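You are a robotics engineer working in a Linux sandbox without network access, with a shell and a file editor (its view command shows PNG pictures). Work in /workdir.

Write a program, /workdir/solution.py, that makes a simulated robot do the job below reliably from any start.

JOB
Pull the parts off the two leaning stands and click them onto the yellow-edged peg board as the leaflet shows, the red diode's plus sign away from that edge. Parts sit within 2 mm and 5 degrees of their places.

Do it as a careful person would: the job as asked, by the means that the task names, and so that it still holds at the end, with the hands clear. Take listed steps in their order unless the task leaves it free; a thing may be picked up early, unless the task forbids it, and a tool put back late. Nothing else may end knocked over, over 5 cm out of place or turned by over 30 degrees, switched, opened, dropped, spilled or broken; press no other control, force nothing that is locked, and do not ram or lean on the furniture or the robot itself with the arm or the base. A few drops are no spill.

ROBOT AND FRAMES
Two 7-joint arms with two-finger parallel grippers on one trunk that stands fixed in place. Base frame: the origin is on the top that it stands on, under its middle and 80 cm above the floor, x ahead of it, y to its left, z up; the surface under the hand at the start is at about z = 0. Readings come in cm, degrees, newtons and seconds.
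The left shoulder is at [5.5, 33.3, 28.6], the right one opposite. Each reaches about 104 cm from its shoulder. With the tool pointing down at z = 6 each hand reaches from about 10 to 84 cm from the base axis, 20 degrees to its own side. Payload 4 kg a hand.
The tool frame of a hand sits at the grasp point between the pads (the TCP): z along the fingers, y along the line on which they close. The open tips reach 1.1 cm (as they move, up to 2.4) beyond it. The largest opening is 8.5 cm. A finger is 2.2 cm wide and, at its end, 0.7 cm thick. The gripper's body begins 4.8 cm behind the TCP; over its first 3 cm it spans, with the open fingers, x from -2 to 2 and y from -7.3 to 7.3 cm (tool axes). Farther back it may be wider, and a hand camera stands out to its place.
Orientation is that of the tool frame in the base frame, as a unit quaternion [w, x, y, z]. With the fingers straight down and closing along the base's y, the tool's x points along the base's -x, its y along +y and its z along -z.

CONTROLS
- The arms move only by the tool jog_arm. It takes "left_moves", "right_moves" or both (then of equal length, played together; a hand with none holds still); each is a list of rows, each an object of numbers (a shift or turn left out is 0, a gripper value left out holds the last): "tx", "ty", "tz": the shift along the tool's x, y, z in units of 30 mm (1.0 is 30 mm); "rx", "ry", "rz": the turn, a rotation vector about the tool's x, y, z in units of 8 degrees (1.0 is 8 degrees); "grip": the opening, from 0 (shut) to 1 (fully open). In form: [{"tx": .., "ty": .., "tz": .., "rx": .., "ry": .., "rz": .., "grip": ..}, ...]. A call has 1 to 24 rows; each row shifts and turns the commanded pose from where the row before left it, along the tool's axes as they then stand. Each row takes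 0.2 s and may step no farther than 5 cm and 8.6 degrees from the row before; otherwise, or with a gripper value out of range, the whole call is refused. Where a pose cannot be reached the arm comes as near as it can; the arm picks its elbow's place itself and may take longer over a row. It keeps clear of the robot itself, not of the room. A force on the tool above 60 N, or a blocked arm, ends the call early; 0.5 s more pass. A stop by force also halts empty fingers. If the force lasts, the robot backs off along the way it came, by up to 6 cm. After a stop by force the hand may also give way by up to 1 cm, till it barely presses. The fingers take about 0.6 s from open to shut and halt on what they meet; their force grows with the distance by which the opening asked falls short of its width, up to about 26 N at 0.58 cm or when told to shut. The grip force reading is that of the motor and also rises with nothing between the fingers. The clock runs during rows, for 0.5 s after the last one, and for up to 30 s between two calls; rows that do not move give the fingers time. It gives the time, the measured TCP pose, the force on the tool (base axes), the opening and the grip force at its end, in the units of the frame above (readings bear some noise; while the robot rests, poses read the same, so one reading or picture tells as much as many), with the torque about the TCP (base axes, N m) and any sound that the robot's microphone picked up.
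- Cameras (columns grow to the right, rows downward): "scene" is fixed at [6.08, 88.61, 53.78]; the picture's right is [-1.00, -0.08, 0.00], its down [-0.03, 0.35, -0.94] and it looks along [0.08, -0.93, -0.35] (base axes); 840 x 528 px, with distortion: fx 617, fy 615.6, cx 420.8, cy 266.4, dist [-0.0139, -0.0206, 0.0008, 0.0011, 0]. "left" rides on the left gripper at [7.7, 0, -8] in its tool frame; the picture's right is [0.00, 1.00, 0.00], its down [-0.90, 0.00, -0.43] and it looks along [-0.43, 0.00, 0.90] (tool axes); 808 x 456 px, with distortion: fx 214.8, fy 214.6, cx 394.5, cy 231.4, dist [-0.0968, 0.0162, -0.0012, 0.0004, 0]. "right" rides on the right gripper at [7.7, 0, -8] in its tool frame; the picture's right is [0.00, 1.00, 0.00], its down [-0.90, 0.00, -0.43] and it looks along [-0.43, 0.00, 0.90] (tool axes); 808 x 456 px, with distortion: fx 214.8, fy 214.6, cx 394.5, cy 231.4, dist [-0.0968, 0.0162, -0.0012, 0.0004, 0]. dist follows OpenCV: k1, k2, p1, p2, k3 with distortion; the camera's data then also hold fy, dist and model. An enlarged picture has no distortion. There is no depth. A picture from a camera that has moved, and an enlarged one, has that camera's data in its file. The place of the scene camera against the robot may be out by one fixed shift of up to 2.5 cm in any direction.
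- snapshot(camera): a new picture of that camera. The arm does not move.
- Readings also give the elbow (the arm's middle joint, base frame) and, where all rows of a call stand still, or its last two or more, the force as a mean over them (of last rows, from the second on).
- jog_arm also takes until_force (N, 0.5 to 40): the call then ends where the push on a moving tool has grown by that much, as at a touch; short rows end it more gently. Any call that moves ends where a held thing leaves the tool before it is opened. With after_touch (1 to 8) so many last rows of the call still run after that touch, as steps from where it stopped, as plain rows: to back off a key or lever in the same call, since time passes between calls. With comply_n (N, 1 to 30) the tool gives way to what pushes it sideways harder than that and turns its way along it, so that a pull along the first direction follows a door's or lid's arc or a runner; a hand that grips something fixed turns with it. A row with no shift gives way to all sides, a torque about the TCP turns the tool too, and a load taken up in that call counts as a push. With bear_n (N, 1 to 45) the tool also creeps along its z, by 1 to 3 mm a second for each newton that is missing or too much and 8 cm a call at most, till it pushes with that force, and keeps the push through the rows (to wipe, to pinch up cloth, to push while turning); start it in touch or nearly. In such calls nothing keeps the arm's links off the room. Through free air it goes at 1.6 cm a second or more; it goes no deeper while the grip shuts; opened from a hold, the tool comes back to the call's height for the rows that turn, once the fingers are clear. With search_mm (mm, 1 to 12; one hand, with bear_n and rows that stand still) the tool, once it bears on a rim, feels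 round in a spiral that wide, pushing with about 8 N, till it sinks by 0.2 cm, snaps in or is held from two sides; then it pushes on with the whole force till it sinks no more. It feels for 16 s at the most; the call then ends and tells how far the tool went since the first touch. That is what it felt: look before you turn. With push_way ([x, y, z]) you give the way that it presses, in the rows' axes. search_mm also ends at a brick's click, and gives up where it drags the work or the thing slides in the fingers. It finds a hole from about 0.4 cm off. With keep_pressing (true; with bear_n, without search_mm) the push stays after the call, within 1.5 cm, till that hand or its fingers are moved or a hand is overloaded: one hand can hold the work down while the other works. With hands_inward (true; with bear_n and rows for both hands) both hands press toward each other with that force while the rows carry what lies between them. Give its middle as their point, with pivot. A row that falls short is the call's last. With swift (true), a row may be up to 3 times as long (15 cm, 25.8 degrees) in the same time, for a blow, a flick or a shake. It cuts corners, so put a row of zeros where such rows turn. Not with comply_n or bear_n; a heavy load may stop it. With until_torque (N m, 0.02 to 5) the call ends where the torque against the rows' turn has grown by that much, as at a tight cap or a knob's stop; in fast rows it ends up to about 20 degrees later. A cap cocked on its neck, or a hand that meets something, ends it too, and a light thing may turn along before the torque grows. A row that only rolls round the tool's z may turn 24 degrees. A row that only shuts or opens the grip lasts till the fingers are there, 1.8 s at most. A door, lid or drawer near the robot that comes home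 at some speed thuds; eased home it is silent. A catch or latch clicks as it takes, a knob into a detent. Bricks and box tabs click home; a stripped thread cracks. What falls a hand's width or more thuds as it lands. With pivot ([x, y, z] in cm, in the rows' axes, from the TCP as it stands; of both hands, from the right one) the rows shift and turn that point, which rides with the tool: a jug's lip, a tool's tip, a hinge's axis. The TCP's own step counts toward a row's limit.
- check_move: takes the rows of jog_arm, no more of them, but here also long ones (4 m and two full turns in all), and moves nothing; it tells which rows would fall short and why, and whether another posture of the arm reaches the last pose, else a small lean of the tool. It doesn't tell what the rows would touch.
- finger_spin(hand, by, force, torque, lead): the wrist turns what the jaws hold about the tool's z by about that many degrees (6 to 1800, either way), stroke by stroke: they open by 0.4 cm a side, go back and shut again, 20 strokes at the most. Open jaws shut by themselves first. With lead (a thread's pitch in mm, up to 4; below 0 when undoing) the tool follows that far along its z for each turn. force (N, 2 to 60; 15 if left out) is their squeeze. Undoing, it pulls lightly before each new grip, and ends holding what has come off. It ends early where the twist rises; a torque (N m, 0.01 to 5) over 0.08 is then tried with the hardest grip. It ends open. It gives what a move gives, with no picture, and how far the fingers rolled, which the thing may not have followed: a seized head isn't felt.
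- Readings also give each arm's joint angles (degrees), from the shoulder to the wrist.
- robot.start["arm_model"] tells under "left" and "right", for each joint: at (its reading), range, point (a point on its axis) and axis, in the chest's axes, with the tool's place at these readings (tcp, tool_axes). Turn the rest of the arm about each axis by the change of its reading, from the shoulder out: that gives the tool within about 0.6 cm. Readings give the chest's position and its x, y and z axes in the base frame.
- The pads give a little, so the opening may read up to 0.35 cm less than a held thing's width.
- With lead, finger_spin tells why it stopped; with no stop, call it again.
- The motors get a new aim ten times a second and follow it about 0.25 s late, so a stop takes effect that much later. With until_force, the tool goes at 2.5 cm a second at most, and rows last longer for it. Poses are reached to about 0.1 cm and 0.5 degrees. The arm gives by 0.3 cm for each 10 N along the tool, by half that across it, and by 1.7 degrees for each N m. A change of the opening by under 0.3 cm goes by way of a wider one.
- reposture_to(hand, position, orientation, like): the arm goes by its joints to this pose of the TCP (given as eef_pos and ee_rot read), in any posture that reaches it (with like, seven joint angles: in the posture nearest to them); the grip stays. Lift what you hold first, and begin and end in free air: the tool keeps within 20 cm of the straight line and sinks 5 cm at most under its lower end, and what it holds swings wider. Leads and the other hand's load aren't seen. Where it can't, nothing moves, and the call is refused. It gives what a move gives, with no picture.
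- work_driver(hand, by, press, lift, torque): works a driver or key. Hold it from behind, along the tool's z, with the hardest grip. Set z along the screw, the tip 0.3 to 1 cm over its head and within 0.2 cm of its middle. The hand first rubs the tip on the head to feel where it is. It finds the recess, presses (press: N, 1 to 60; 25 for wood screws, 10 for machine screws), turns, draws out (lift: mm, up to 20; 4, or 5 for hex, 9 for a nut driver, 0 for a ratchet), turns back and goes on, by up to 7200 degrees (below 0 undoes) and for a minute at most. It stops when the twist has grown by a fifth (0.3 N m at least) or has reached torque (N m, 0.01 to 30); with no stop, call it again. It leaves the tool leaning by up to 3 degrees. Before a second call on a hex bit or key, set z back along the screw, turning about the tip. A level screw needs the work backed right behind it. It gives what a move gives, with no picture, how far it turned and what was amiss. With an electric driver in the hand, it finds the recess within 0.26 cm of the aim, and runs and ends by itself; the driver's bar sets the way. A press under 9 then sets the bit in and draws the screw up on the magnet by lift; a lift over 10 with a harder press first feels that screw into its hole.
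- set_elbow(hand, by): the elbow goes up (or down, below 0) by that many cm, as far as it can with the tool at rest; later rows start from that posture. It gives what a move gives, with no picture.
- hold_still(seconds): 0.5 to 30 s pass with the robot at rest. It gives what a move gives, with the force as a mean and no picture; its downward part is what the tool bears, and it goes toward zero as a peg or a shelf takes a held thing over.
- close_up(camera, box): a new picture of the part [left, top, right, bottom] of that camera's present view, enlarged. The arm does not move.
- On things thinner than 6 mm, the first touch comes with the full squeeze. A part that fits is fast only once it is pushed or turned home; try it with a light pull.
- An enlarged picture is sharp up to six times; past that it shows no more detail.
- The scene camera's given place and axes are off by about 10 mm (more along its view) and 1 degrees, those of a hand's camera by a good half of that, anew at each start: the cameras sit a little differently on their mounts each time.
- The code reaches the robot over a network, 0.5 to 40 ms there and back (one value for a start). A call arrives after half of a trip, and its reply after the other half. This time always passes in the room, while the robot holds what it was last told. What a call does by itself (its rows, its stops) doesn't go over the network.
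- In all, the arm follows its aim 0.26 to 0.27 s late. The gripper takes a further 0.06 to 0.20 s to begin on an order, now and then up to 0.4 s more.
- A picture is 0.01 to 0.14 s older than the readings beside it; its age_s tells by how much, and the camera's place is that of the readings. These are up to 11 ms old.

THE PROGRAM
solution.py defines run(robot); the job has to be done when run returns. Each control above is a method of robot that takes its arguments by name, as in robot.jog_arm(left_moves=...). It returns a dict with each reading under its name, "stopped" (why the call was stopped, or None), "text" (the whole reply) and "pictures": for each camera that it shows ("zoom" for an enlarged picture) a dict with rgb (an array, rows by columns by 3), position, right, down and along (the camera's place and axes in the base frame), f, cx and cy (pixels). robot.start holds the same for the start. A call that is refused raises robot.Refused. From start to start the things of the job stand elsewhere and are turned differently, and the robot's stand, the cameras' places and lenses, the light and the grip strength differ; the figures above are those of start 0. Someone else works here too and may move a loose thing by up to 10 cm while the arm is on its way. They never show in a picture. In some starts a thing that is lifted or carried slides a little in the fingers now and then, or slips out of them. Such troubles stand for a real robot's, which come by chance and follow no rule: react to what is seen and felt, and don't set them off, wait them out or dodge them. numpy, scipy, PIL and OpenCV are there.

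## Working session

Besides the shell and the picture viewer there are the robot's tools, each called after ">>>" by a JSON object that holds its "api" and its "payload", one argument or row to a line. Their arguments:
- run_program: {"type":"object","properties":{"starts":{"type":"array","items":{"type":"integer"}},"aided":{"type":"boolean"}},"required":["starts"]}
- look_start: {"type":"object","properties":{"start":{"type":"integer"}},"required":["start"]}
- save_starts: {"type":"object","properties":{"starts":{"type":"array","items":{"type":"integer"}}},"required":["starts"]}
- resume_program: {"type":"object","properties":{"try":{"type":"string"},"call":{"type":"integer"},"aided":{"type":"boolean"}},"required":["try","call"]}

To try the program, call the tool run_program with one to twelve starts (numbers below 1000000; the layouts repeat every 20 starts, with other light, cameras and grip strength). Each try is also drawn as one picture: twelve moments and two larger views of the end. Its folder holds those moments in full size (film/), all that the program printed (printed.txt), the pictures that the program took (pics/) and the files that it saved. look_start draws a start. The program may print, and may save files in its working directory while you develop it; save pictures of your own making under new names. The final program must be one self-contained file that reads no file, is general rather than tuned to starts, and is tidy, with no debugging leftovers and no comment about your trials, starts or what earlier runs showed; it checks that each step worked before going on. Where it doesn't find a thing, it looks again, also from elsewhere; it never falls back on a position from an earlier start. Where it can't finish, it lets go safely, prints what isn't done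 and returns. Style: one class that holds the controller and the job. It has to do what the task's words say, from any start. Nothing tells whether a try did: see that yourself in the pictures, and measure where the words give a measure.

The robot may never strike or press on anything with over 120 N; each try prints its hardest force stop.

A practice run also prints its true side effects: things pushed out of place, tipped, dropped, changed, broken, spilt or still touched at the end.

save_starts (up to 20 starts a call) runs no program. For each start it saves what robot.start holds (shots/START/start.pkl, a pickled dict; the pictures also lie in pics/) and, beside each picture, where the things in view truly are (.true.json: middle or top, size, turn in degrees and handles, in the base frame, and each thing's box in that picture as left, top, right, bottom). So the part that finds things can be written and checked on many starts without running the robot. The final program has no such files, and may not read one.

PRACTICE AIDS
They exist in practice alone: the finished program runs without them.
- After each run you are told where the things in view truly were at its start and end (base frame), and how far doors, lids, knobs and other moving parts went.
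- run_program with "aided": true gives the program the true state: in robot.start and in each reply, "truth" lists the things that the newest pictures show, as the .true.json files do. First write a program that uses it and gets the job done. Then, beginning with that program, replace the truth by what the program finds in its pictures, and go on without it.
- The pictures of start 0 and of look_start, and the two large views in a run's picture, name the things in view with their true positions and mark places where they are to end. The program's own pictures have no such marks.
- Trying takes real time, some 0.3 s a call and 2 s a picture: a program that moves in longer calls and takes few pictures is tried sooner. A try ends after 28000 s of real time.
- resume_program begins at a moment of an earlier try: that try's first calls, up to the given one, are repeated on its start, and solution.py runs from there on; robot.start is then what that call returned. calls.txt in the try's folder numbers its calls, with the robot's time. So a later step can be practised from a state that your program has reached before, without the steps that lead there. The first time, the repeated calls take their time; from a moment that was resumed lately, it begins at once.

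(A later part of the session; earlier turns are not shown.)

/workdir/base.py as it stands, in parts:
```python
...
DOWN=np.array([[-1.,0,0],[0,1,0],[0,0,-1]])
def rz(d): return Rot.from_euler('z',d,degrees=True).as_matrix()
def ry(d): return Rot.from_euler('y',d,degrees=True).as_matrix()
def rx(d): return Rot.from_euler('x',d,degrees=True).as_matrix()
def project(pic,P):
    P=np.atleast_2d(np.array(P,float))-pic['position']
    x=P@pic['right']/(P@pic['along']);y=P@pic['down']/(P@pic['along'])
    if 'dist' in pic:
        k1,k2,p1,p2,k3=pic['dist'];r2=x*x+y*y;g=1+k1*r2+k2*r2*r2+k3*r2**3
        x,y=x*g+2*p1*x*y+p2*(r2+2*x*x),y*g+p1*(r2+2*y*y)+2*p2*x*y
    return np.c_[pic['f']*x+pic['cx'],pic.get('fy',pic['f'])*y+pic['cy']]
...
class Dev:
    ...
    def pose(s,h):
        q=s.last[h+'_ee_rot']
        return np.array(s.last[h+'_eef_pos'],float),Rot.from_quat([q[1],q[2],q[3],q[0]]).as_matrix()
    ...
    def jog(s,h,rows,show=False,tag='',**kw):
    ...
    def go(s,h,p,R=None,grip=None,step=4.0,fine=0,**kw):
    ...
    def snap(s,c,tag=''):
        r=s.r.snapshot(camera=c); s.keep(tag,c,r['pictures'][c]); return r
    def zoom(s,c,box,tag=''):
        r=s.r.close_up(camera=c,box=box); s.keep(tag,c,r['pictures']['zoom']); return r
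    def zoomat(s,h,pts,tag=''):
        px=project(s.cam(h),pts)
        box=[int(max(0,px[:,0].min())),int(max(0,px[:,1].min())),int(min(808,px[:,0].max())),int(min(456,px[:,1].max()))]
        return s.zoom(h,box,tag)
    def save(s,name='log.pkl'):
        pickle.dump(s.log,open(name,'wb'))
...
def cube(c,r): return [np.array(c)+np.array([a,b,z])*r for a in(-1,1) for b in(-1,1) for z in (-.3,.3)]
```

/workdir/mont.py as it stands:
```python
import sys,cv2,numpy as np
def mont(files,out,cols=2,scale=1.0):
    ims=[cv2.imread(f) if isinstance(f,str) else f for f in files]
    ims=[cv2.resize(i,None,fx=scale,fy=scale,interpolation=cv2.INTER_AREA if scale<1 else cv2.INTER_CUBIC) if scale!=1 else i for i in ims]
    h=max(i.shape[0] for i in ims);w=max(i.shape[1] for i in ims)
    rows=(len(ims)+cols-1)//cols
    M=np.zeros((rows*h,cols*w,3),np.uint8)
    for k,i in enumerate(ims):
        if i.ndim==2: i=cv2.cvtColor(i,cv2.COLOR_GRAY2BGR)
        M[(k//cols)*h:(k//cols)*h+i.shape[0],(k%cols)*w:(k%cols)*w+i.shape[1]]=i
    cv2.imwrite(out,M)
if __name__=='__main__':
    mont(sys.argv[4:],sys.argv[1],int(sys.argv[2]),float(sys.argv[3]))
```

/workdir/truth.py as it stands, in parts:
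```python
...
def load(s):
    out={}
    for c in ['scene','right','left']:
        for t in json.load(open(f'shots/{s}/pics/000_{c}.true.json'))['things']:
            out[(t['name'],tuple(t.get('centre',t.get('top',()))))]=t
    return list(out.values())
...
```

```bash
cd /workdir; cat base.py > solution.py; cat >> solution.py <<'E'
def short(r): return [l for l in r['text'].split('\n') if not l.startswith(('right','chest','head'))], [k for k in r if not k.startswith(('left','right','chest','head'))]
def quat(R):
    q=Rot.from_matrix(R).as_quat(); return [float(v) for v in (q[3],*q[:3])]
def run(robot):
    d=Dev(robot)
    B=np.array([31.5,8.0,1.0])
    d.go('right',[35,-30,34],DOWN)
    h='left'
    d.go(h,[33,8,34],DOWN);print(d.last['left_joint angles'])
    R=rz(80)@ry(10)@DOWN;p=B+R@np.array([-3,0,-20])
    rows=d.rows(*d.cmd[h],p,R)
    t=time.time();r=robot.check_move(left_moves=rows);print(r,time.time()-t)
    rows1=d.rows(*d.cmd[h],p,R,step=100,turn=200)
    r=robot.check_move(left_moves=rows1);print(r)
    r=robot.check_move(left_moves=[{'tz':1},{'tz':1}]);print(r)
    r=robot.check_move(left_moves=[{'tz':1},{'tx':-30},{'tx':30},{'tx':7,'ty':8}]);print(r)
    d.jog(h,rows);print(short(d.last))
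    r=robot.reposture_to(hand=h,position=[33,10,32],orientation=quat(R));print(short(r));d.last=r;d.cmd[h]=d.pose(h)
    r=robot.reposture_to(hand=h,position=[36,33,34],orientation=quat(DOWN),like=[-58.2, 33.7, -93.4, 91.8, 33.6, 90.3, 144.4]);print(short(r));d.last=r;d.cmd[h]=d.pose(h)
    for i in range(3):
        d.jog(h,[{}]*3);print(d.last['left_joint angles'])
    d.jog(h,[{'tz':.1}]*6);print(d.last['left_joint angles'])
    r=robot.set_elbow(hand=h,by=10);print(short(r));d.last=r
    try: r=robot.reposture_to(hand=h,position=[12,33,14],orientation=quat(DOWN));print(short(r))
    except robot.Refused as e: print('refused',e)
    d.go(h,[36,40,30],DOWN,grip=.25)
    r=d.snap('scene');pic=r['pictures']['scene']
    for yaw in (0,-90):
        d.go(h,[36,40,30],rz(yaw)@DOWN)
        px=project(pic,[[36+a,40,30+b] for a in(-14,14) for b in (-4,26)])
        d.zoom('scene',[int(px[:,0].min()),int(max(0,px[:,1].min())),int(px[:,0].max()),int(px[:,1].max())],'grip')
    d.save()
E
```

```text
(no output)
```

>>> {"api": "run_program", "payload": {
  "starts": [0]
}}

```text
start 0: the program crashed; ended at 22 s after 17 calls; force stops 0; side effects: none; picture: runs/009_start0/film.png
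truly, at the start (base frame, cm): yellow-edged peg board middle [33.6, 6.7, 0.8], turned -91.0 degrees; supply block middle [17.5, 31.2, 5.4], turned -93.0 degrees; fuse card middle [17.4, 21.4, 4.8], turned -3.0 degrees; sounder card middle [29.0, 32.0, 13.5], turned -3.0 degrees; resistor card middle [28.7, 26.4, 13.5], turned -3.0 degrees; long link middle [23.9, -7.6, 6.5], turned -2.0 degrees; medium link middle [32.7, -8.0, 13.4], turned -2.0 degrees; diode card middle [28.4, 20.8, 13.5], turned -3.0 degrees; long link middle [23.7, -13.2, 6.5], turned -2.0 degrees; medium link middle [32.5, -13.6, 13.4], turned -2.0 degrees; medium link middle [21.2, -18.7, 4.8], turned -2.0 degrees; medium link middle [32.3, -19.2, 13.4], turned -2.0 degrees; short link middle [23.1, 23.9, 9.1], turned -3.0 degrees; short link middle [26.8, -19.0, 9.1], turned -2.0 degrees; link stand middle [27.4, -13.4, 7.8], turned -92.0 degrees; leaflet middle [60.3, 5.8, 13.3], turned -90.0 degrees
truly, at the end (base frame, cm): yellow-edged peg board middle [33.6, 6.7, 0.8], turned -91.0 degrees; supply block middle [17.5, 31.2, 5.4], turned -93.0 degrees; fuse card middle [17.4, 21.4, 4.8], turned -3.0 degrees; sounder card middle [29.0, 32.0, 13.5], turned -3.0 degrees; resistor card middle [28.7, 26.4, 13.5], turned -3.0 degrees; long link middle [23.9, -7.6, 6.5], turned -2.0 degrees; medium link middle [32.7, -8.0, 13.4], turned -2.0 degrees; diode card middle [28.4, 20.8, 13.5], turned -3.0 degrees; long link middle [23.7, -13.2, 6.5], turned -2.0 degrees; medium link middle [32.5, -13.6, 13.4], turned -2.0 degrees; medium link middle [21.2, -18.7, 4.8], turned -2.0 degrees; medium link middle [32.3, -19.2, 13.4], turned -2.0 degrees; short link middle [23.1, 23.9, 9.1], turned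 -3.0 degrees; short link middle [26.8, -19.0, 9.1], turned -2.0 degrees; fan middle [33.5, 50.6, 4.0], turned to -0.0 degrees (shut 0.0, open 360.0); three-stud link middle [30.7, 42.2, 1.6], turned -90.0 degrees
truly, parts that move: fan turns from 0 (shut) to 360 (open) degrees: -0 at the start, -0 to -0 on the way, -0 at the end
, 'left_joint angles: [-23.0, 16.6, -58.9, 118.9, 6.6, 48.5, 61.3]', 'left_elbow: [16.23, 38.25, 69.02]', "left joints allow a turn about the tool's z of: [190.0, -260.0]"], ['stopped', 'text', 't', 'pictures'])
(['t: 9.0', 'left_eef_pos: [32.97, 9.99, 32.02]', 'left_ee_rot: [-0.067, -0.642, 0.762, -0.054]', 'left_force: [0.0, 0.5, 0.4]', 'left_wrist_torque: [-0.03, 0.01, -0.03]', 'left_opening: 8.54', 'left_grasp_force: 0.0', 'left_joint angles: [-6.8, 6.5, -43.2, 100.0, -4.7, 71.1, 65.2]', 'left_elbow: [10.19, 34.14, 70.14]'], ['stopped', 'text', 't', 'pictures'])
(['t: 13.6', 'left_eef_pos: [36.01, 33.01, 33.95]', 'left_ee_rot: [-0.001, -0.002, 1.0, -0.001]', 'left_force: [0.3, -0.2, -0.4]', 'left_wrist_torque: [-0.05, -0.01, 0.01]', 'left_opening: 8.54', 'left_grasp_force: 0.0', 'left_joint angles: [-70.3, 30.5, -105.6, 100.2, 29.1, 88.9, 141.5]', 'left_elbow: [11.59, 53.04, 65.19]'], ['stopped', 'text', 't', 'pictures'])
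[-70.2, 30.4, -105.6, 100.2, 29.1, 88.9, 141.5]
[-70.2, 30.4, -105.6, 100.2, 29.1, 88.9, 141.5]
[-70.2, 30.4, -105.6, 100.2, 29.1, 88.9, 141.5]
[-69.7, 31.2, -104.5, 103.0, 30.0, 86.2, 140.5]
(['t: 20.8', 'left_eef_pos: [35.96, 33.02, 32.16]', 'left_ee_rot: [0.0, -0.001, 1.0, 0.0]', 'left_force: [0.7, -1.0, -0.5]', 'left_wrist_torque: [0.01, -0.01, 0.0]', 'left_opening: 8.54', 'left_grasp_force: 0.1', 'left_joint angles: [-78.3, 5.6, -82.6, 103.1, 5.8, 76.3, 174.3]', 'left_elbow: [5.26, 36.81, 70.47]', 'left hand out of reach, approached as far as the arm can: row 1'], ['stopped', 'text', 't', 'pictures'])
refused it found no way there; nothing moved
go left [36. 40. 30.] err [-0.12  0.03  0.03] [0.   0.   0.11] F [0.3, 0.2, -0.6] t 22.3 
Traceback (most recent call last):
  File "solution.py", line 106, in run
    r=d.snap('scene');pic=r['pictures']['scene']
  File "solution.py", line 68, in snap
    r=s.r.snapshot(camera=c); s.keep(tag,c,r['pictures'][c]); return r
                              ~~~~~~^^^^^^^^^^^^^^^^^^^^^^^^
  File "solution.py", line 66, in keep
    s.log.append(dict(tag=tag,h=h,pic=pic,pose=s.pose(h),opening=s.last[h+'_opening']))
                                               ~~~~~~^^^
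  File "solution.py", line 22, in pose
    q=s.last[h+'_ee_rot']
      ~~~~~~^^^^^^^^^^^^^
KeyError: 'scene_ee_rot'
```

```bash
cd /workdir; head -10 runs/009_start0/printed.txt | cut -c1-1300; sed -i "s/s.log.append(dict(tag=tag,h=h,pic=pic,pose=s.pose(h),opening=s.last\[h+'_opening'\]))/g=h if h!='scene' else 'left'; s.log.append(dict(tag=tag,h=h,pic=pic,pose=s.pose(g),opening=s.last[g+'_opening']))/" base.py; python3 -c "
import pickle
for s in range(20):
    st=pickle.load(open(f'shots/{s}/start.pkl','rb'));print(s,st['left_joint angles'],st['right_joint angles'])"
```

```text
go right [ 35. -30.  34.] err [ 0.07 -0.1   0.  ] [-0.11  0.    0.11] F [0.7, -0.8, 1.0] t 2.2 
go left [33.  8. 34.] err [ 0.07  0.11 -0.18] [-0.11 -0.11  0.  ] F [-0.4, 0.0, -0.1] t 4.3 
[-11.9, 24.0, -79.4, 90.1, 23.7, 85.7, 111.5]
{'stopped': None, 'text': 'every row is in reach', 'every row is in reach': '', 'pictures': {}} 0.3006565570831299
{'stopped': None, 'text': 'every row is in reach', 'every row is in reach': '', 'pictures': {}}
{'stopped': None, 'text': 'every row is in reach', 'every row is in reach': '', 'pictures': {}}
{'stopped': None, 'text': 'left hand would fall short: row 2, 3, 4 (row 2: joint 4, 6 at its end (1 is at the shoulder); short by 56.4 cm and 0.0 degrees; another posture of the arm reaches the last pose)', 'left hand would fall short': 'row 2, 3, 4 (row 2: joint 4, 6 at its end (1 is at the shoulder); short by 56.4 cm and 0.0 degrees; another posture of the arm reaches the last pose)', 'pictures': {}}
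(['t: 7.1', 'left_eef_pos: [32.67, 14.36, 20.14]', 'left_ee_rot: [-0.067, -0.642, 0.762, -0.056]', 'left_force: [-0.3, 0.3, -0.6]', 'left_wrist_torque: [0.02, -0.03, 0.01]', 'left_opening: 8.54', 'left_grasp_force: 0.0', 'left_joint angles: [-23.0, 16.6, -58.9, 118.9, 6.6, 48.5, 61.3]', 'left_elbow: [16.23, 38.25, 69.02]', "left joints allow a turn about the tool's z of: [190.0, -260.0]"], ['stopped', 'text', 't', 'pictures'])
(['t: 9.0', 'left_eef_pos: [32.97, 9.99, 32.02]', 'left_ee_rot: [-0.067, -0.642, 0.762, -0.054]', 'left_force: [0.0, 0.5, 0.4]', 'left_wrist_torque: [-0.03, 0.01, -0.03]', 'left_opening: 8.54', 'left_grasp_force: 0.0', 'left_joint angles: [-6.8, 6.5, -43.2, 100.0, -4.7, 71.1, 65.2]', 'left_elbow: [10.19, 34.14, 70.14]'], ['stopped', 'text', 't', 'pictures'])
(['t: 13.6', 'left_eef_pos: [36.01, 33.01, 33.95]', 'left_ee_rot: [-0.001, -0.002, 1.0, -0.001]', 'left_force: [0.3, -0.2, -0.4]', 'left_wrist_torque: [-0.05, -0.01, 0.01]', 'left_opening: 8.54', 'left_grasp_force: 0.0', 'left_joint angles: [-70.3, 30.5, -105.6, 100.2, 29.1, 88.9, 141.5]', 'left_elbow: [11.59, 53.04, 65.19]'], ['stopped', 'text', 't', 'pictures'])
0 [-58.2, 33.7, -93.4, 91.8, 33.6, 90.3, 144.4] [37.9, 17.5, -6.8, 86.3, 2.1, 76.3, 135.2]
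1 [89.8, -29.0, 52.6, 98.2, 23.0, 99.6, 143.1] [51.4, 25.6, 1.3, 72.7, -0.6, 81.6, 129.9]
2 [-33.4, 22.1, -59.1, 82.7, 18.8, 85.7, 154.8] [41.7, 14.6, 0.0, 73.4, 0.0, 92.0, 138.3]
3 [11.5, 10.0, 39.2, 83.2, -6.3, 89.0, -152.6] [39.7, 29.6, -0.3, 56.3, 0.2, 94.0, 140.0]
4 [-11.4, 4.9, 24.1, 95.4, -2.0, 80.1, -144.2] [49.8, 25.9, -0.1, 78.9, 0.0, 75.2, 130.1]
5 [-52.1, 37.1, -91.5, 93.1, 37.1, 88.4, 138.9] [7.8, 22.9, -33.1, 82.3, 12.5, 78.5, 138.7]
6 [-30.1, 8.7, -50.5, 98.5, 6.9, 76.1, 158.3] [15.8, 23.4, -24.3, 80.2, 9.6, 78.4, 139.8]
7 [1.7, 0.8, -9.2, 88.9, 0.1, 90.4, 169.2] [39.1, 17.7, -5.6, 85.4, 1.8, 76.9, 135.1]
8 [121.7, -45.7, 72.7, 97.2, 43.6, 97.0, 130.9] [23.7, 11.9, -18.6, 85.9, 3.9, 82.8, 137.5]
9 [-51.1, 33.0, -87.3, 90.1, 33.0, 88.4, 143.2] [35.6, 9.7, -2.4, 78.6, 0.4, 91.7, 142.0]
10 [34.7, 24.5, 70.3, 85.2, -23.0, 86.4, -144.6] [37.7, 18.0, -7.3, 87.0, 2.3, 75.1, 134.7]
11 [-25.8, -1.0, 5.2, 92.8, 0.1, 88.2, -149.0] [54.5, 27.1, 4.2, 62.1, -1.9, 90.8, 129.2]
12 [56.0, 16.6, 74.2, 83.3, -16.0, 91.9, -163.0] [20.9, 22.9, -18.7, 72.7, 7.2, 85.5, 141.2]
13 [24.4, 21.4, 47.6, 88.3, -16.0, 77.4, -155.3] [38.6, 17.6, -5.8, 87.3, 1.8, 75.2, 135.4]
14 [-23.7, 22.0, 23.9, 77.1, -8.8, 82.7, -132.9] [49.2, 25.4, -0.2, 79.7, 0.1, 74.9, 130.5]
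15 [2.5, 21.6, 39.3, 84.7, -13.8, 78.6, -142.5] [39.9, 30.1, -0.5, 54.3, 0.3, 95.4, 139.6]
16 [-45.3, 20.5, -69.5, 78.4, 19.2, 93.9, 158.4] [26.4, 13.2, -16.2, 89.5, 3.9, 77.8, 137.0]
17 [35.6, -3.2, 8.2, 95.2, 0.4, 88.0, 152.6] [24.8, 11.2, -16.9, 81.7, 3.2, 87.6, 138.5]
18 [23.8, -2.0, -3.5, 95.8, -0.1, 86.2, 152.7] [10.8, 23.5, -30.7, 80.4, 11.9, 79.4, 138.4]
19 [117.8, -44.0, 75.2, 91.8, 42.8, 98.8, 140.2] [7.8, 22.2, -32.6, 81.0, 12.0, 80.2, 139.4]
```

```bash
cd /workdir; cat base.py > solution.py; cat >> solution.py <<'E'
def quat(R):
    q=Rot.from_matrix(R).as_quat(); return [float(v) for v in (q[3],*q[:3])]
def run(robot):
    d=Dev(robot)
    def rep(h,p,R,like=None):
        kw={} if like is None else dict(like=like)
        d.last=robot.reposture_to(hand=h,position=[float(v) for v in p],orientation=quat(R),**kw);d.cmd[h]=(np.array(p,float),R);print(h,d.last[h+'_joint angles'])
    B=np.array([31.5,8.0,1.0])
    d.go('right',[35,-30,34],DOWN)
    h='left'
    rep(h,[33,8,34],rz(180)@DOWN,[-11.9, 24.0, -79.4, 90.1, 23.7, 85.7, -60])
    for yaw,tilt in ((180,0),(100,0),(260,0),(180,25)):
        R=rz(yaw)@ry(tilt)@DOWN
        p=B+R@np.array([-3,0,-22])
        d.go(h,p,R);d.jog(h,[{}])
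        d.zoomat(h,cube(B,11),'board')
    d.go(h,[33,8,34],rz(180)@DOWN)
    S=rz(-2.5)@ry(-38);c=np.array([34.5,28.8,9.1])
    for tilt,off in ((0,(0,0,0)),(0,(4,0,-3)),(0,(-4,0,-3)),(-25,(0,0,-3)),(-25,(0,6,-3)),(-25,(0,-6,-3))):
        R=rz(-2.5)@ry(tilt-25)@rz(180)@DOWN
        d.go(h,c+S@np.array(off)+R@np.array([2,0,-15]),R);d.jog(h,[{}])
        d.zoomat(h,[c+S@np.array([a*(12 if off[2]==0 else 7)+off[0]*1.2,b*7.5,0]) for a in(-1,1) for b in(-1,1)],'module')
    d.go(h,[36,33,36],rz(180)@DOWN)
    h='right'
    d.go('right',[36,-2,30],DOWN,grip=0.25)
    R=rx(-115)@rz(-90)@DOWN
    rep('left',[36,30,46],R)
    d.snap('left','side')
    d.zoomat('left',[np.array([36+a,-2,44+b]) for a in(-15,15) for b in(-18,20)],'side')
    d.go('right',[36,-2,30],rz(90)@DOWN)
    d.zoomat('left',[np.array([36+a,-2,44+b]) for a in(-15,15) for b in(-18,20)],'side')
    d.go('right',[36,-30,40],DOWN)
    d.go('left',[36,14,25],rx(-55)@rz(-90)@DOWN)
    d.snap('left','stand')
    d.zoomat('left',[np.array([37+a,-6,8+b]) for a in(-14,14) for b in(-10,10)],'stand')
    d.save()
E
```

```text
(no output)
```

>>> {"api": "run_program", "payload": {
  "starts": [13]
}}

```text
start 13: the program crashed; ended at 42 s after 36 calls; force stops 0; side effects: none; picture: runs/010_start13/film.png
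truly, at the start (base frame, cm): yellow-edged peg board middle [31.2, 8.0, 0.8], turned -84.0 degrees; supply block middle [28.8, 33.3, 5.4], turned -93.0 degrees; fuse card middle [28.9, 23.4, 4.8], turned -3.0 degrees; sounder card middle [40.4, 34.2, 13.5], turned -3.0 degrees; resistor card middle [40.1, 28.6, 13.5], turned -3.0 degrees; long link middle [34.0, -7.3, 6.5], turned -2.0 degrees; medium link middle [42.8, -7.5, 13.4], turned -2.0 degrees; diode card middle [39.9, 23.0, 13.5], turned -3.0 degrees; long link middle [33.8, -12.8, 6.5], turned -2.0 degrees; medium link middle [42.6, -13.1, 13.4], turned -2.0 degrees; medium link middle [31.5, -18.4, 4.8], turned -2.0 degrees; medium link middle [42.5, -18.7, 13.4], turned -2.0 degrees; short link middle [34.5, 26.0, 9.1], turned -3.0 degrees; short link middle [37.0, -18.5, 9.1], turned -2.0 degrees; link stand middle [37.5, -13.0, 7.8], turned -92.0 degrees; three-stud link middle [52.5, 43.0, 0.9], turned -93.0 degrees
truly, at the end (base frame, cm): yellow-edged peg board middle [31.2, 8.0, 0.8], turned -84.0 degrees; supply block middle [28.8, 33.3, 5.4], turned -93.0 degrees; fuse card middle [28.9, 23.4, 4.8], turned -3.0 degrees; sounder card middle [40.4, 34.2, 13.5], turned -3.0 degrees; resistor card middle [40.1, 28.6, 13.5], turned -3.0 degrees; long link middle [34.0, -7.3, 6.5], turned -2.0 degrees; medium link middle [42.8, -7.5, 13.4], turned -2.0 degrees; diode card middle [39.9, 23.0, 13.5], turned -3.0 degrees; long link middle [33.8, -12.8, 6.5], turned -2.0 degrees; medium link middle [42.6, -13.1, 13.4], turned -2.0 degrees; medium link middle [31.5, -18.4, 4.8], turned -2.0 degrees; medium link middle [42.5, -18.7, 13.4], turned -2.0 degrees; short link middle [34.5, 26.0, 9.1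], turned -3.0 degrees; short link middle [37.0, -18.5, 9.1], turned -2.0 degrees; link stand middle [37.5, -13.0, 7.8], turned -92.0 degrees; module stand middle [35.0, 28.8, 7.8], turned -93.0 degrees
go right [ 35. -30.  34.] err [-0.03  0.03  0.  ] [0. 0. 0.] F [0.3, 0.3, 0.1] t 2.8 
left [-9.7, 20.8, -72.8, 90.2, 19.9, 84.0, -64.3]
go left [28.5  8.  23. ] err [-0.02  0.03 -0.02] [ 0.34 -0.11 -0.11] F [-0.2, 0.6, -0.2] t 10.0 
go left [30.98 10.95 23.  ] err [-0.07 -0.07  0.06] [-0.01  0.16  0.1 ] F [0.4, 0.8, 0.3] t 13.2 
go left [30.98  5.05 23.  ] err [ 0.01 -0.   -0.01] [ 0.09  0.07 -0.18] F [1.5, -0.7, -0.9] t 18.7 
go left [19.48  8.   19.67] err [ 0.08 -0.03  0.04] [0.09 0.29 0.14] F [0.6, 0.3, 0.8] t 22.2 
go left [33.  8. 34.] err [-0.02 -0.12  0.01] [-0.11 -0.23 -0.  ] F [-0.1, -0.4, -0.1] t 24.9 
go left [29.98 29.   23.54] err [-0.11 -0.08  0.1 ] [-0.11 -0.04 -0.18] F [0.0, 0.2, -0.6] t 27.5 
go left [34.97 28.78 23.64] err [-0.06 -0.05  0.06] [ 0.19 -0.29  0.01] F [-0.4, 0.2, 0.1] t 29.2 
go left [28.67 29.05 18.71] err [ 3.12 -0.01 -0.96] [ 0.2  -0.05  0.01] F [0.5, 0.7, 0.3] t 30.9 
go left [26.15 29.16 17.91] err [ 5.5  -0.02  1.88] [  0.19 -25.05   0.05] F [0.9, -0.3, -0.1] t 32.4 
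go left [26.41 35.16 17.91] err [ 5.41 -0.06  1.94] [ -0.12 -24.93  -0.09] F [0.7, -0.6, -0.8] t 35.0 
go left [25.89 23.17 17.91] err [5.44 0.08 2.19] [  0.35 -25.05  -0.  ] F [-0.7, 0.4, -0.9] t 37.1 
go left [36. 33. 36.] err [11.8   0.58  2.78] [  1.16 -25.07  -0.  ] F [0.5, 0.2, -0.8] t 40.2 
go right [36. -2. 30.] err [0.17 0.06 0.12] [0.34 0.11 0.11] F [-0.7, 0.1, 0.2] t 42.4 
Traceback (most recent call last):
  File "solution.py", line 106, in run
    rep('left',[36,30,46],R)
    ~~~^^^^^^^^^^^^^^^^^^^^^
  File "solution.py", line 86, in rep
    d.last=robot.reposture_to(hand=h,position=[float(v) for v in p],orientation=quat(R),**kw);d.cmd[h]=(np.array(p,float),R);print(h,d.last[h+'_joint angles'])
           ~~~~~~~~~~~~~~~~~~^^^^^^^^^^^^^^^^^^^^^^^^^^^^^^^^^^^^^^^^^^^^^^^^^^^^^^^^^^^^^^^^
Refused: it found no way there; nothing moved
```

```bash
cd /workdir; cat > kin.py <<'E'
class Arm:
    """Forward and inverse kinematics of one arm, for many postures at once."""

    def __init__(self, start, hand):
        model = start["arm_model"][hand]
        origin, axes = np.array(start["chest position"]), np.array(start["chest axes"]).T
        self.at = np.radians(model["at"])
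        self.low, self.high = np.radians(model["range"]).T
        self.point = np.array(model["point"]) @ axes.T + origin
        self.axis = unit(np.array(model["axis"]) @ axes.T)
        self.tcp = axes @ model["tcp"] + origin
        self.tool = Rot.from_matrix(axes @ np.array(model["tool_axes"]).T).as_matrix()
        self.shoulder = np.r_[self.point[0, :2], self.point[1, 2]]
        self.cross = np.array([np.cross(np.eye(3), a) for a in self.axis])

    def forward(self, q):
        """Tool positions, tool axes, joint points and joint axes for postures q (n x 7, radians)."""
        R, t = np.tile(np.eye(3), (len(q), 1, 1)), np.zeros((len(q), 3))
        points, axes = [], []
        for j, K in enumerate(self.cross):
            points.append(R @ self.point[j] + t)
            axes.append(R @ self.axis[j])
            a = (q[:, j] - self.at[j])[:, None, None]
            R = R @ (np.eye(3) + np.sin(a) * K + (1 - np.cos(a)) * (K @ K))
            t = points[-1] - R @ self.point[j]
        return R @ self.tcp + t, R @ self.tool, np.stack(points, 1), np.stack(axes, 1)

    def inverse(self, p, R, q, steps=40):
        """Postures near q that reach the poses p, R, and whether each got there."""
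        low, high = self.low + np.radians(3), self.high - np.radians(3)
        q = np.clip(q, low, high)
        for _ in range(steps):
            at, tool, points, axes = self.forward(q)
            error = np.c_[(p - at) / 30, Rot.from_matrix(R @ tool.transpose(0, 2, 1)).as_rotvec()]
            if np.abs(error).max() < 1e-3:
                break
            J = np.concatenate([np.cross(axes, at[:, None] - points) / 30, axes], 2)
            for _ in range(2):
                dq = (J @ np.linalg.solve(J.transpose(0, 2, 1) @ J + 1e-3 * np.eye(6), error[..., None]))[..., 0]
                J = J * ~((q <= low) & (dq < 0) | (q >= high) & (dq > 0))[..., None]
            q = np.clip(q + dq / np.maximum(1, np.abs(dq).max(1, keepdims=True) / 0.4), low, high)
        return q, np.abs(error).max(1) < 3e-3

    def postures(self, p, R):
        """Elbow-up postures that reach one pose."""
        wrist = p - 31 * R[:, 2] - self.shoulder
        heading = np.arctan2(wrist[1], wrist[0]) * self.axis[0, 2]
        seeds = np.array([[wrap(heading + swing * 0.9), 0.3 + 0.3 * abs(swing), swing, 1.7, -0.4 * swing, 1.2, roll]
                          for swing in (0, -0.7, 0.7, -1.4, 1.4) for roll in (-1.8, 0, 1.8)])
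        q, ok = self.inverse(p[None], R[None], seeds)
        return q[ok]
E
cat > util.py <<'E'
def unit(v):
    return v / np.linalg.norm(v, axis=-1, keepdims=True)
def wrap(a):
    return (a + np.pi) % (2 * np.pi) - np.pi
E
cat base.py util.py kin.py > devlib.py; python3 -c "
from devlib import *
st=pickle.load(open('shots/0/start.pkl','rb'))
for h in('left','right'):
    a=Arm(st,h)
    for s in range(1,4):
        s2=pickle.load(open(f'shots/{s}/start.pkl','rb'))
        p,R,_,_=a.forward(np.radians([s2[h+'_joint angles']]));print(p,s2[h+'_eef_pos'],Rot.from_matrix(R[0]@DOWN.T).as_rotvec(degrees=True))
    t=time.time();print(np.degrees(a.postures(np.array([33,8,20.]),rz(150)@DOWN)),time.time()-t)
a=Arm(st,'left')
for p in ([36,30,46],[40,25,40]):
  for R in (rx(-115)@rz(-90)@DOWN,rx(-65)@rz(90)@DOWN): print(p,np.degrees(a.postures(np.array(p,float),R))[:2])
"
```

```text
[[31.11 33.87 40.17]] [31.09, 33.9, 40.16] [ 0.01 -0.01 -0.03]
[[46.46 28.14 34.71]] [46.46, 28.21, 34.71] [-0.1  -0.02 -0.  ]
[[41.92 45.97 38.4 ]] [41.87, 45.99, 38.4] [ 0.02 -0.02 -0.04]
[[ 29.3   16.41 -16.7  109.54   5.69  54.84 -18.66]
 [ 44.27  15.34   2.09 110.06  -0.69  54.62 -11.88]
 [ 59.21  15.6   20.78 110.58  -6.7   54.98  -5.29]
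 [ -2.59  28.83 -64.08 108.58  29.6   61.39 -43.64]
 [ 14.19  19.38 -36.68 109.05  13.83  55.99 -27.14]
 [ 32.32  16.08 -12.87 109.64   4.33  54.74 -17.22]
 [ 57.72  15.51  18.9  110.53  -6.09  54.91  -5.97]
 [ 76.77  18.13  43.88 111.14 -15.    56.5    4.06]
 [ 94.    27.73  72.58 111.6  -29.92  62.91  21.14]
 [ -8.34  47.9  -89.67 108.44  49.46  77.53 -65.36]
 [ -2.47  28.7  -63.83 108.58  29.43  61.3  -43.45]
 [ 11.8   20.13 -40.06 108.97  15.44  56.33 -28.81]
 [ 80.88  19.33  49.76 111.26 -17.5   57.22   6.9 ]
 [ 95.33  29.65  75.9  111.64 -32.15  64.38  23.73]
 [ 97.97  49.88  99.55 111.71 -49.44  83.09  44.66]] 0.015768051147460938
[[37.23  5.23 31.04]] [37.28, 5.2, 31.01] [ 0.11 -0.04  0.03]
[[37.3  -4.96 39.45]] [37.29, -4.95, 39.47] [ 0.01  0.   -0.01]
[[46.01  0.51 36.47]] [45.98, 0.59, 36.43] [ 0.03 -0.11 -0.07]
[[  54.89   30.03   -2.52   86.64    1.42   63.36  -87.7 ]
 [  68.01   30.33   18.06   87.22  -10.02   64.05  -77.86]
 [  32.91   35.81  -39.51   85.68   23.84   67.1  -106.42]
 [  47.95   30.85  -13.52   86.33    7.69   63.73  -93.02]
 [  76.65   31.99   32.16   87.59  -18.03   65.65  -70.92]
 [  90.5    39.24   58.7    88.14  -34.55   72.34  -56.82]
 [  23.08   44.56  -62.22   85.3    40.12   74.49 -119.3 ]
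 [  33.83   35.32  -37.74   85.72   22.67   66.73 -105.46]
 [  90.01   38.8    57.58   88.12  -33.8    71.93  -57.45]
 [  97.76   52.66   83.85   88.41  -52.4    86.09  -42.76]
 [  97.48   66.53  102.83   88.41  -66.31  102.4   -33.78]] 0.0742950439453125
[36, 30, 46] [[-65.26  45.28 -36.8  116.37 -60.54 107.43 -36.44]
 [-79.87  61.42 -65.54 115.89 -52.69  85.   -50.62]]
[36, 30, 46] [[-50.91  13.68 -13.63  96.21 -48.17 111.55 125.44]
 [-49.3   13.54 -11.58  96.27 -48.38 111.94 125.82]]
[40, 25, 40] [[-46.49  50.33 -22.56 116.36 -64.54 107.28 -23.31]
 [-61.48  59.75 -46.59 115.82 -58.68  89.09 -32.94]]
[40, 25, 40] [[-42.01  17.81 -14.62 102.78 -50.46  97.3  127.95]
 [-40.27  17.62 -12.33 102.84 -50.8   97.87 128.42]]
```

```bash
cd /workdir; cat >> devlib.py <<'E'
def quat(R):
    q=Rot.from_matrix(R).as_quat(); return [float(v) for v in (q[3],*q[:3])]
def rep(d,h,p,R):
    a=Arm(d.r.start,h);p=np.array(p,float);Q=a.postures(p,R)
    if not len(Q): print('no IK',p);return False
    cost=(((Q-(a.low+a.high)/2)/(a.high-a.low)*2)**6).sum(1)-a.forward(Q)[2][:,3,2]/60
    for k in np.argsort(cost)[:3]:
        try:
            d.last=d.r.reposture_to(hand=h,position=[float(v) for v in p],orientation=quat(R),like=[float(v) for v in np.degrees(Q[k])]);d.cmd[h]=(p,R);print(h,d.last[h+'_joint angles'],np.degrees(Q[k]));d.jog(h,[{}]);return True
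        except d.r.Refused as e: print('refused',p,e)
    return False
E
cat devlib.py > solution.py; cat >> solution.py <<'E'
def run(robot):
    d=Dev(robot)
    B=np.array([31.5,8.0,1.0])
    d.go('right',[35,-30,34],DOWN)
    h='left'
    rep(d,h,[33,8,34],rz(180)@DOWN)
    for yaw,tilt in ((180,0),(100,0),(260,0),(180,25)):
        R=rz(yaw)@ry(tilt)@DOWN
        p=B+R@np.array([-3,0,-22])
        d.go(h,p,R);d.jog(h,[{}])
        d.zoomat(h,cube(B,11),'board')
    d.go(h,[33,8,34],rz(180)@DOWN)
    S=rz(-2.5)@ry(-38);c=np.array([34.5,28.8,9.1])
    for tilt,off in ((0,(0,0,0)),(0,(4,0,-3)),(10,(-4,0,-1)),(-15,(3,0,-3)),(0,(0,6,-3)),(0,(0,-6,-3))):
        R=rz(-2.5)@ry(tilt-10)@DOWN
        if rep(d,h,c+S@np.array(off)+R@np.array([0,0,-14]),R):
            d.zoomat(h,[c+S@np.array([a*(12 if off[2]==0 else 7)+off[0]*1.2,b*7.5,0]) for a in(-1,1) for b in(-1,1)],'module')
    rep(d,h,[36,38,36],rz(180)@DOWN)
    d.go('right',[38,-2,30],DOWN,grip=0.25)
    R=rx(-115)@rz(-90)@DOWN
    if rep(d,'left',[38,22,44],R):
        d.snap('left','side')
        d.zoomat('left',[np.array([38+a,-2,42+b]) for a in(-15,15) for b in(-16,18)],'side')
        d.go('right',[38,-2,30],rz(90)@DOWN)
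        d.zoomat('left',[np.array([38+a,-2,42+b]) for a in(-15,15) for b in(-16,18)],'side')
    d.go('right',[36,-30,40],DOWN)
    if rep(d,'left',[36,10,24],rx(-35)@rz(90)@rz(180)@DOWN):
        d.snap('left','stand')
        d.zoomat('left',[np.array([37+a,-6,8+b]) for a in(-14,14) for b in(-10,10)],'stand')
    d.save()
E
```

```text
(no output)
```

>>> {"api": "run_program", "payload": {
  "starts": [13]
}}

```text
start 13: the program ran to its end; ended at 66 s after 45 calls; force stops 0; side effects: none; picture: runs/011_start13/film.png
truly, at the start (base frame, cm): yellow-edged peg board middle [31.2, 8.0, 0.8], turned -84.0 degrees; supply block middle [28.8, 33.3, 5.4], turned -93.0 degrees; fuse card middle [28.9, 23.4, 4.8], turned -3.0 degrees; sounder card middle [40.4, 34.2, 13.5], turned -3.0 degrees; resistor card middle [40.1, 28.6, 13.5], turned -3.0 degrees; long link middle [34.0, -7.3, 6.5], turned -2.0 degrees; medium link middle [42.8, -7.5, 13.4], turned -2.0 degrees; diode card middle [39.9, 23.0, 13.5], turned -3.0 degrees; long link middle [33.8, -12.8, 6.5], turned -2.0 degrees; medium link middle [42.6, -13.1, 13.4], turned -2.0 degrees; medium link middle [31.5, -18.4, 4.8], turned -2.0 degrees; medium link middle [42.5, -18.7, 13.4], turned -2.0 degrees; short link middle [34.5, 26.0, 9.1], turned -3.0 degrees; short link middle [37.0, -18.5, 9.1], turned -2.0 degrees; link stand middle [37.5, -13.0, 7.8], turned -92.0 degrees; three-stud link middle [52.5, 43.0, 0.9], turned -93.0 degrees
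truly, at the end (base frame, cm): yellow-edged peg board middle [31.2, 8.0, 0.8], turned -84.0 degrees; supply block middle [28.8, 33.3, 5.4], turned -93.0 degrees; fuse card middle [28.9, 23.4, 4.8], turned -3.0 degrees; sounder card middle [40.4, 34.2, 13.5], turned -3.0 degrees; resistor card middle [40.1, 28.6, 13.5], turned -3.0 degrees; long link middle [34.0, -7.3, 6.5], turned -2.0 degrees; medium link middle [42.8, -7.5, 13.4], turned -2.0 degrees; diode card middle [39.9, 23.0, 13.5], turned -3.0 degrees; long link middle [33.8, -12.8, 6.5], turned -2.0 degrees; medium link middle [42.6, -13.1, 13.4], turned -2.0 degrees; medium link middle [31.5, -18.4, 4.8], turned -2.0 degrees; medium link middle [42.5, -18.7, 13.4], turned -2.0 degrees; short link middle [34.5, 26.0, 9.1], turned -3.0 degrees; short link middle [37.0, -18.5, 9.1], turned -2.0 degrees; module stand middle [35.0, 28.8, 7.8], turned -93.0 degrees; leaflet middle [61.4, 6.5, 13.3], turned -96.0 degrees
truly, parts that move: fan turns from 0 (shut) to 360 (open) degrees: -0 at the start, -0 to -0 on the way, -0 at the end
go right [ 35. -30.  34.] err [ 0.04 -0.02  0.03] [-0.11  0.    0.11] F [0.3, 0.3, 0.2] t 2.2 
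left [44.6, 8.0, 2.4, 91.8, -0.4, 80.4, -42.2] [ 48.18   7.8    6.54  91.97  -0.9   80.29 -41.56]
go left [28.5  8.  23. ] err [ 0.01  0.1  -0.08] [ 0.11 -0.11 -0.  ] F [-0.4, 0.3, -0.1] t 10.4 
go left [30.98 10.95 23.  ] err [-0.07 -0.    0.01] [ 0.18 -0.15  0.1 ] F [-0.1, 0.0, -0.3] t 13.7 
go left [30.98  5.05 23.  ] err [-0.06  0.07  0.04] [ 0.01  0.16 -0.02] F [-0.2, 0.4, 1.0] t 19.2 
go left [19.48  8.   19.67] err [0.05 0.13 0.  ] [ 0.04 -0.18  0.36] F [-0.5, -0.7, 1.1] t 22.7 
go left [33.  8. 34.] err [ 0.07 -0.14  0.09] [ 0.11 -0.   -0.  ] F [0.0, -0.4, 0.5] t 25.5 
left [-71.8, 32.3, -113.0, 128.6, 40.7, 63.1, 121.4] [ -74.16   29.95 -112.74  128.61   38.98   61.13  124.21]
left [-63.1, 31.7, -100.7, 122.0, 42.4, 62.3, 125.7] [ -63.55   30.64 -100.15  122.03   41.51   61.39  126.75]
left [-58.8, 34.0, -96.7, 125.3, 38.2, 64.6, 124.8] [-58.19  35.23 -97.09 124.97  38.88  65.8  123.73]
left [-82.0, 29.7, -123.6, 142.3, 57.5, 49.1, 104.0] [ -81.19   30.29 -123.47  142.     57.6    49.88  103.63]
left [-77.5, 36.8, -105.7, 129.3, 46.6, 60.8, 130.1] [ -78.42   35.33 -105.11  129.4    45.69   59.43  131.72]
left [-50.4, 25.1, -95.3, 127.1, 40.0, 54.5, 115.1] [-51.29  24.04 -95.02 127.33  39.02  53.37 116.44]
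left [-48.7, -0.2, -38.6, 96.8, 0.0, 83.4, 10.1] [-39.77  -0.37 -29.52  97.09  -0.18  83.23  10.26]
go right [38. -2. 30.] err [ 0.21 -0.09 -0.17] [0.   0.   0.23] F [0.4, 1.0, 0.2] t 56.7 
refused [38. 22. 44.] it found no way there; nothing moved
refused [38. 22. 44.] it found no way there; nothing moved
refused [38. 22. 44.] it found no way there; nothing moved
go right [ 36. -30.  40.] err [ 0.   -0.05  0.04] [0.   0.   0.23] F [-0.4, 0.0, 0.5] t 59.7 
left [-18.0, 11.7, -32.3, 121.1, -39.0, 47.4, -76.7] [-18.46  11.87 -32.72 121.14 -39.07  47.23 -76.54]
```

```bash
cd /workdir; python3 -c "
import pickle,cv2
from mont import mont
log=pickle.load(open('runs/011_start13/log.pkl','rb'))
mont([l['pic']['rgb'][::-1,::-1,::-1] for l in log if l['tag'] in('module','stand')],'v/a.png',2)
"; cat devlib.py > solution.py; cat >> solution.py <<'E'
def run(robot):
    d=Dev(robot)
    d.go('right',[35,-30,34],DOWN)
    h='left'
    rep(d,h,[38,46,28],rz(180)@DOWN)
    d.jog(h,[{'grip':.25}])
    pic=robot.snapshot(camera='scene')['pictures']['scene']
    for yaw in (180-42,90-42):
        d.go(h,[38,46,28],rz(yaw)@DOWN)
        px=project(pic,[[38+a,46,28+b] for a in(-14,14) for b in (-4,26)])
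        d.zoom('scene',[int(max(0,px[:,0].min())),int(max(0,px[:,1].min())),int(px[:,0].max()),int(px[:,1].max())],'grip')
    d.save()
E
```

```text
(no output)
```

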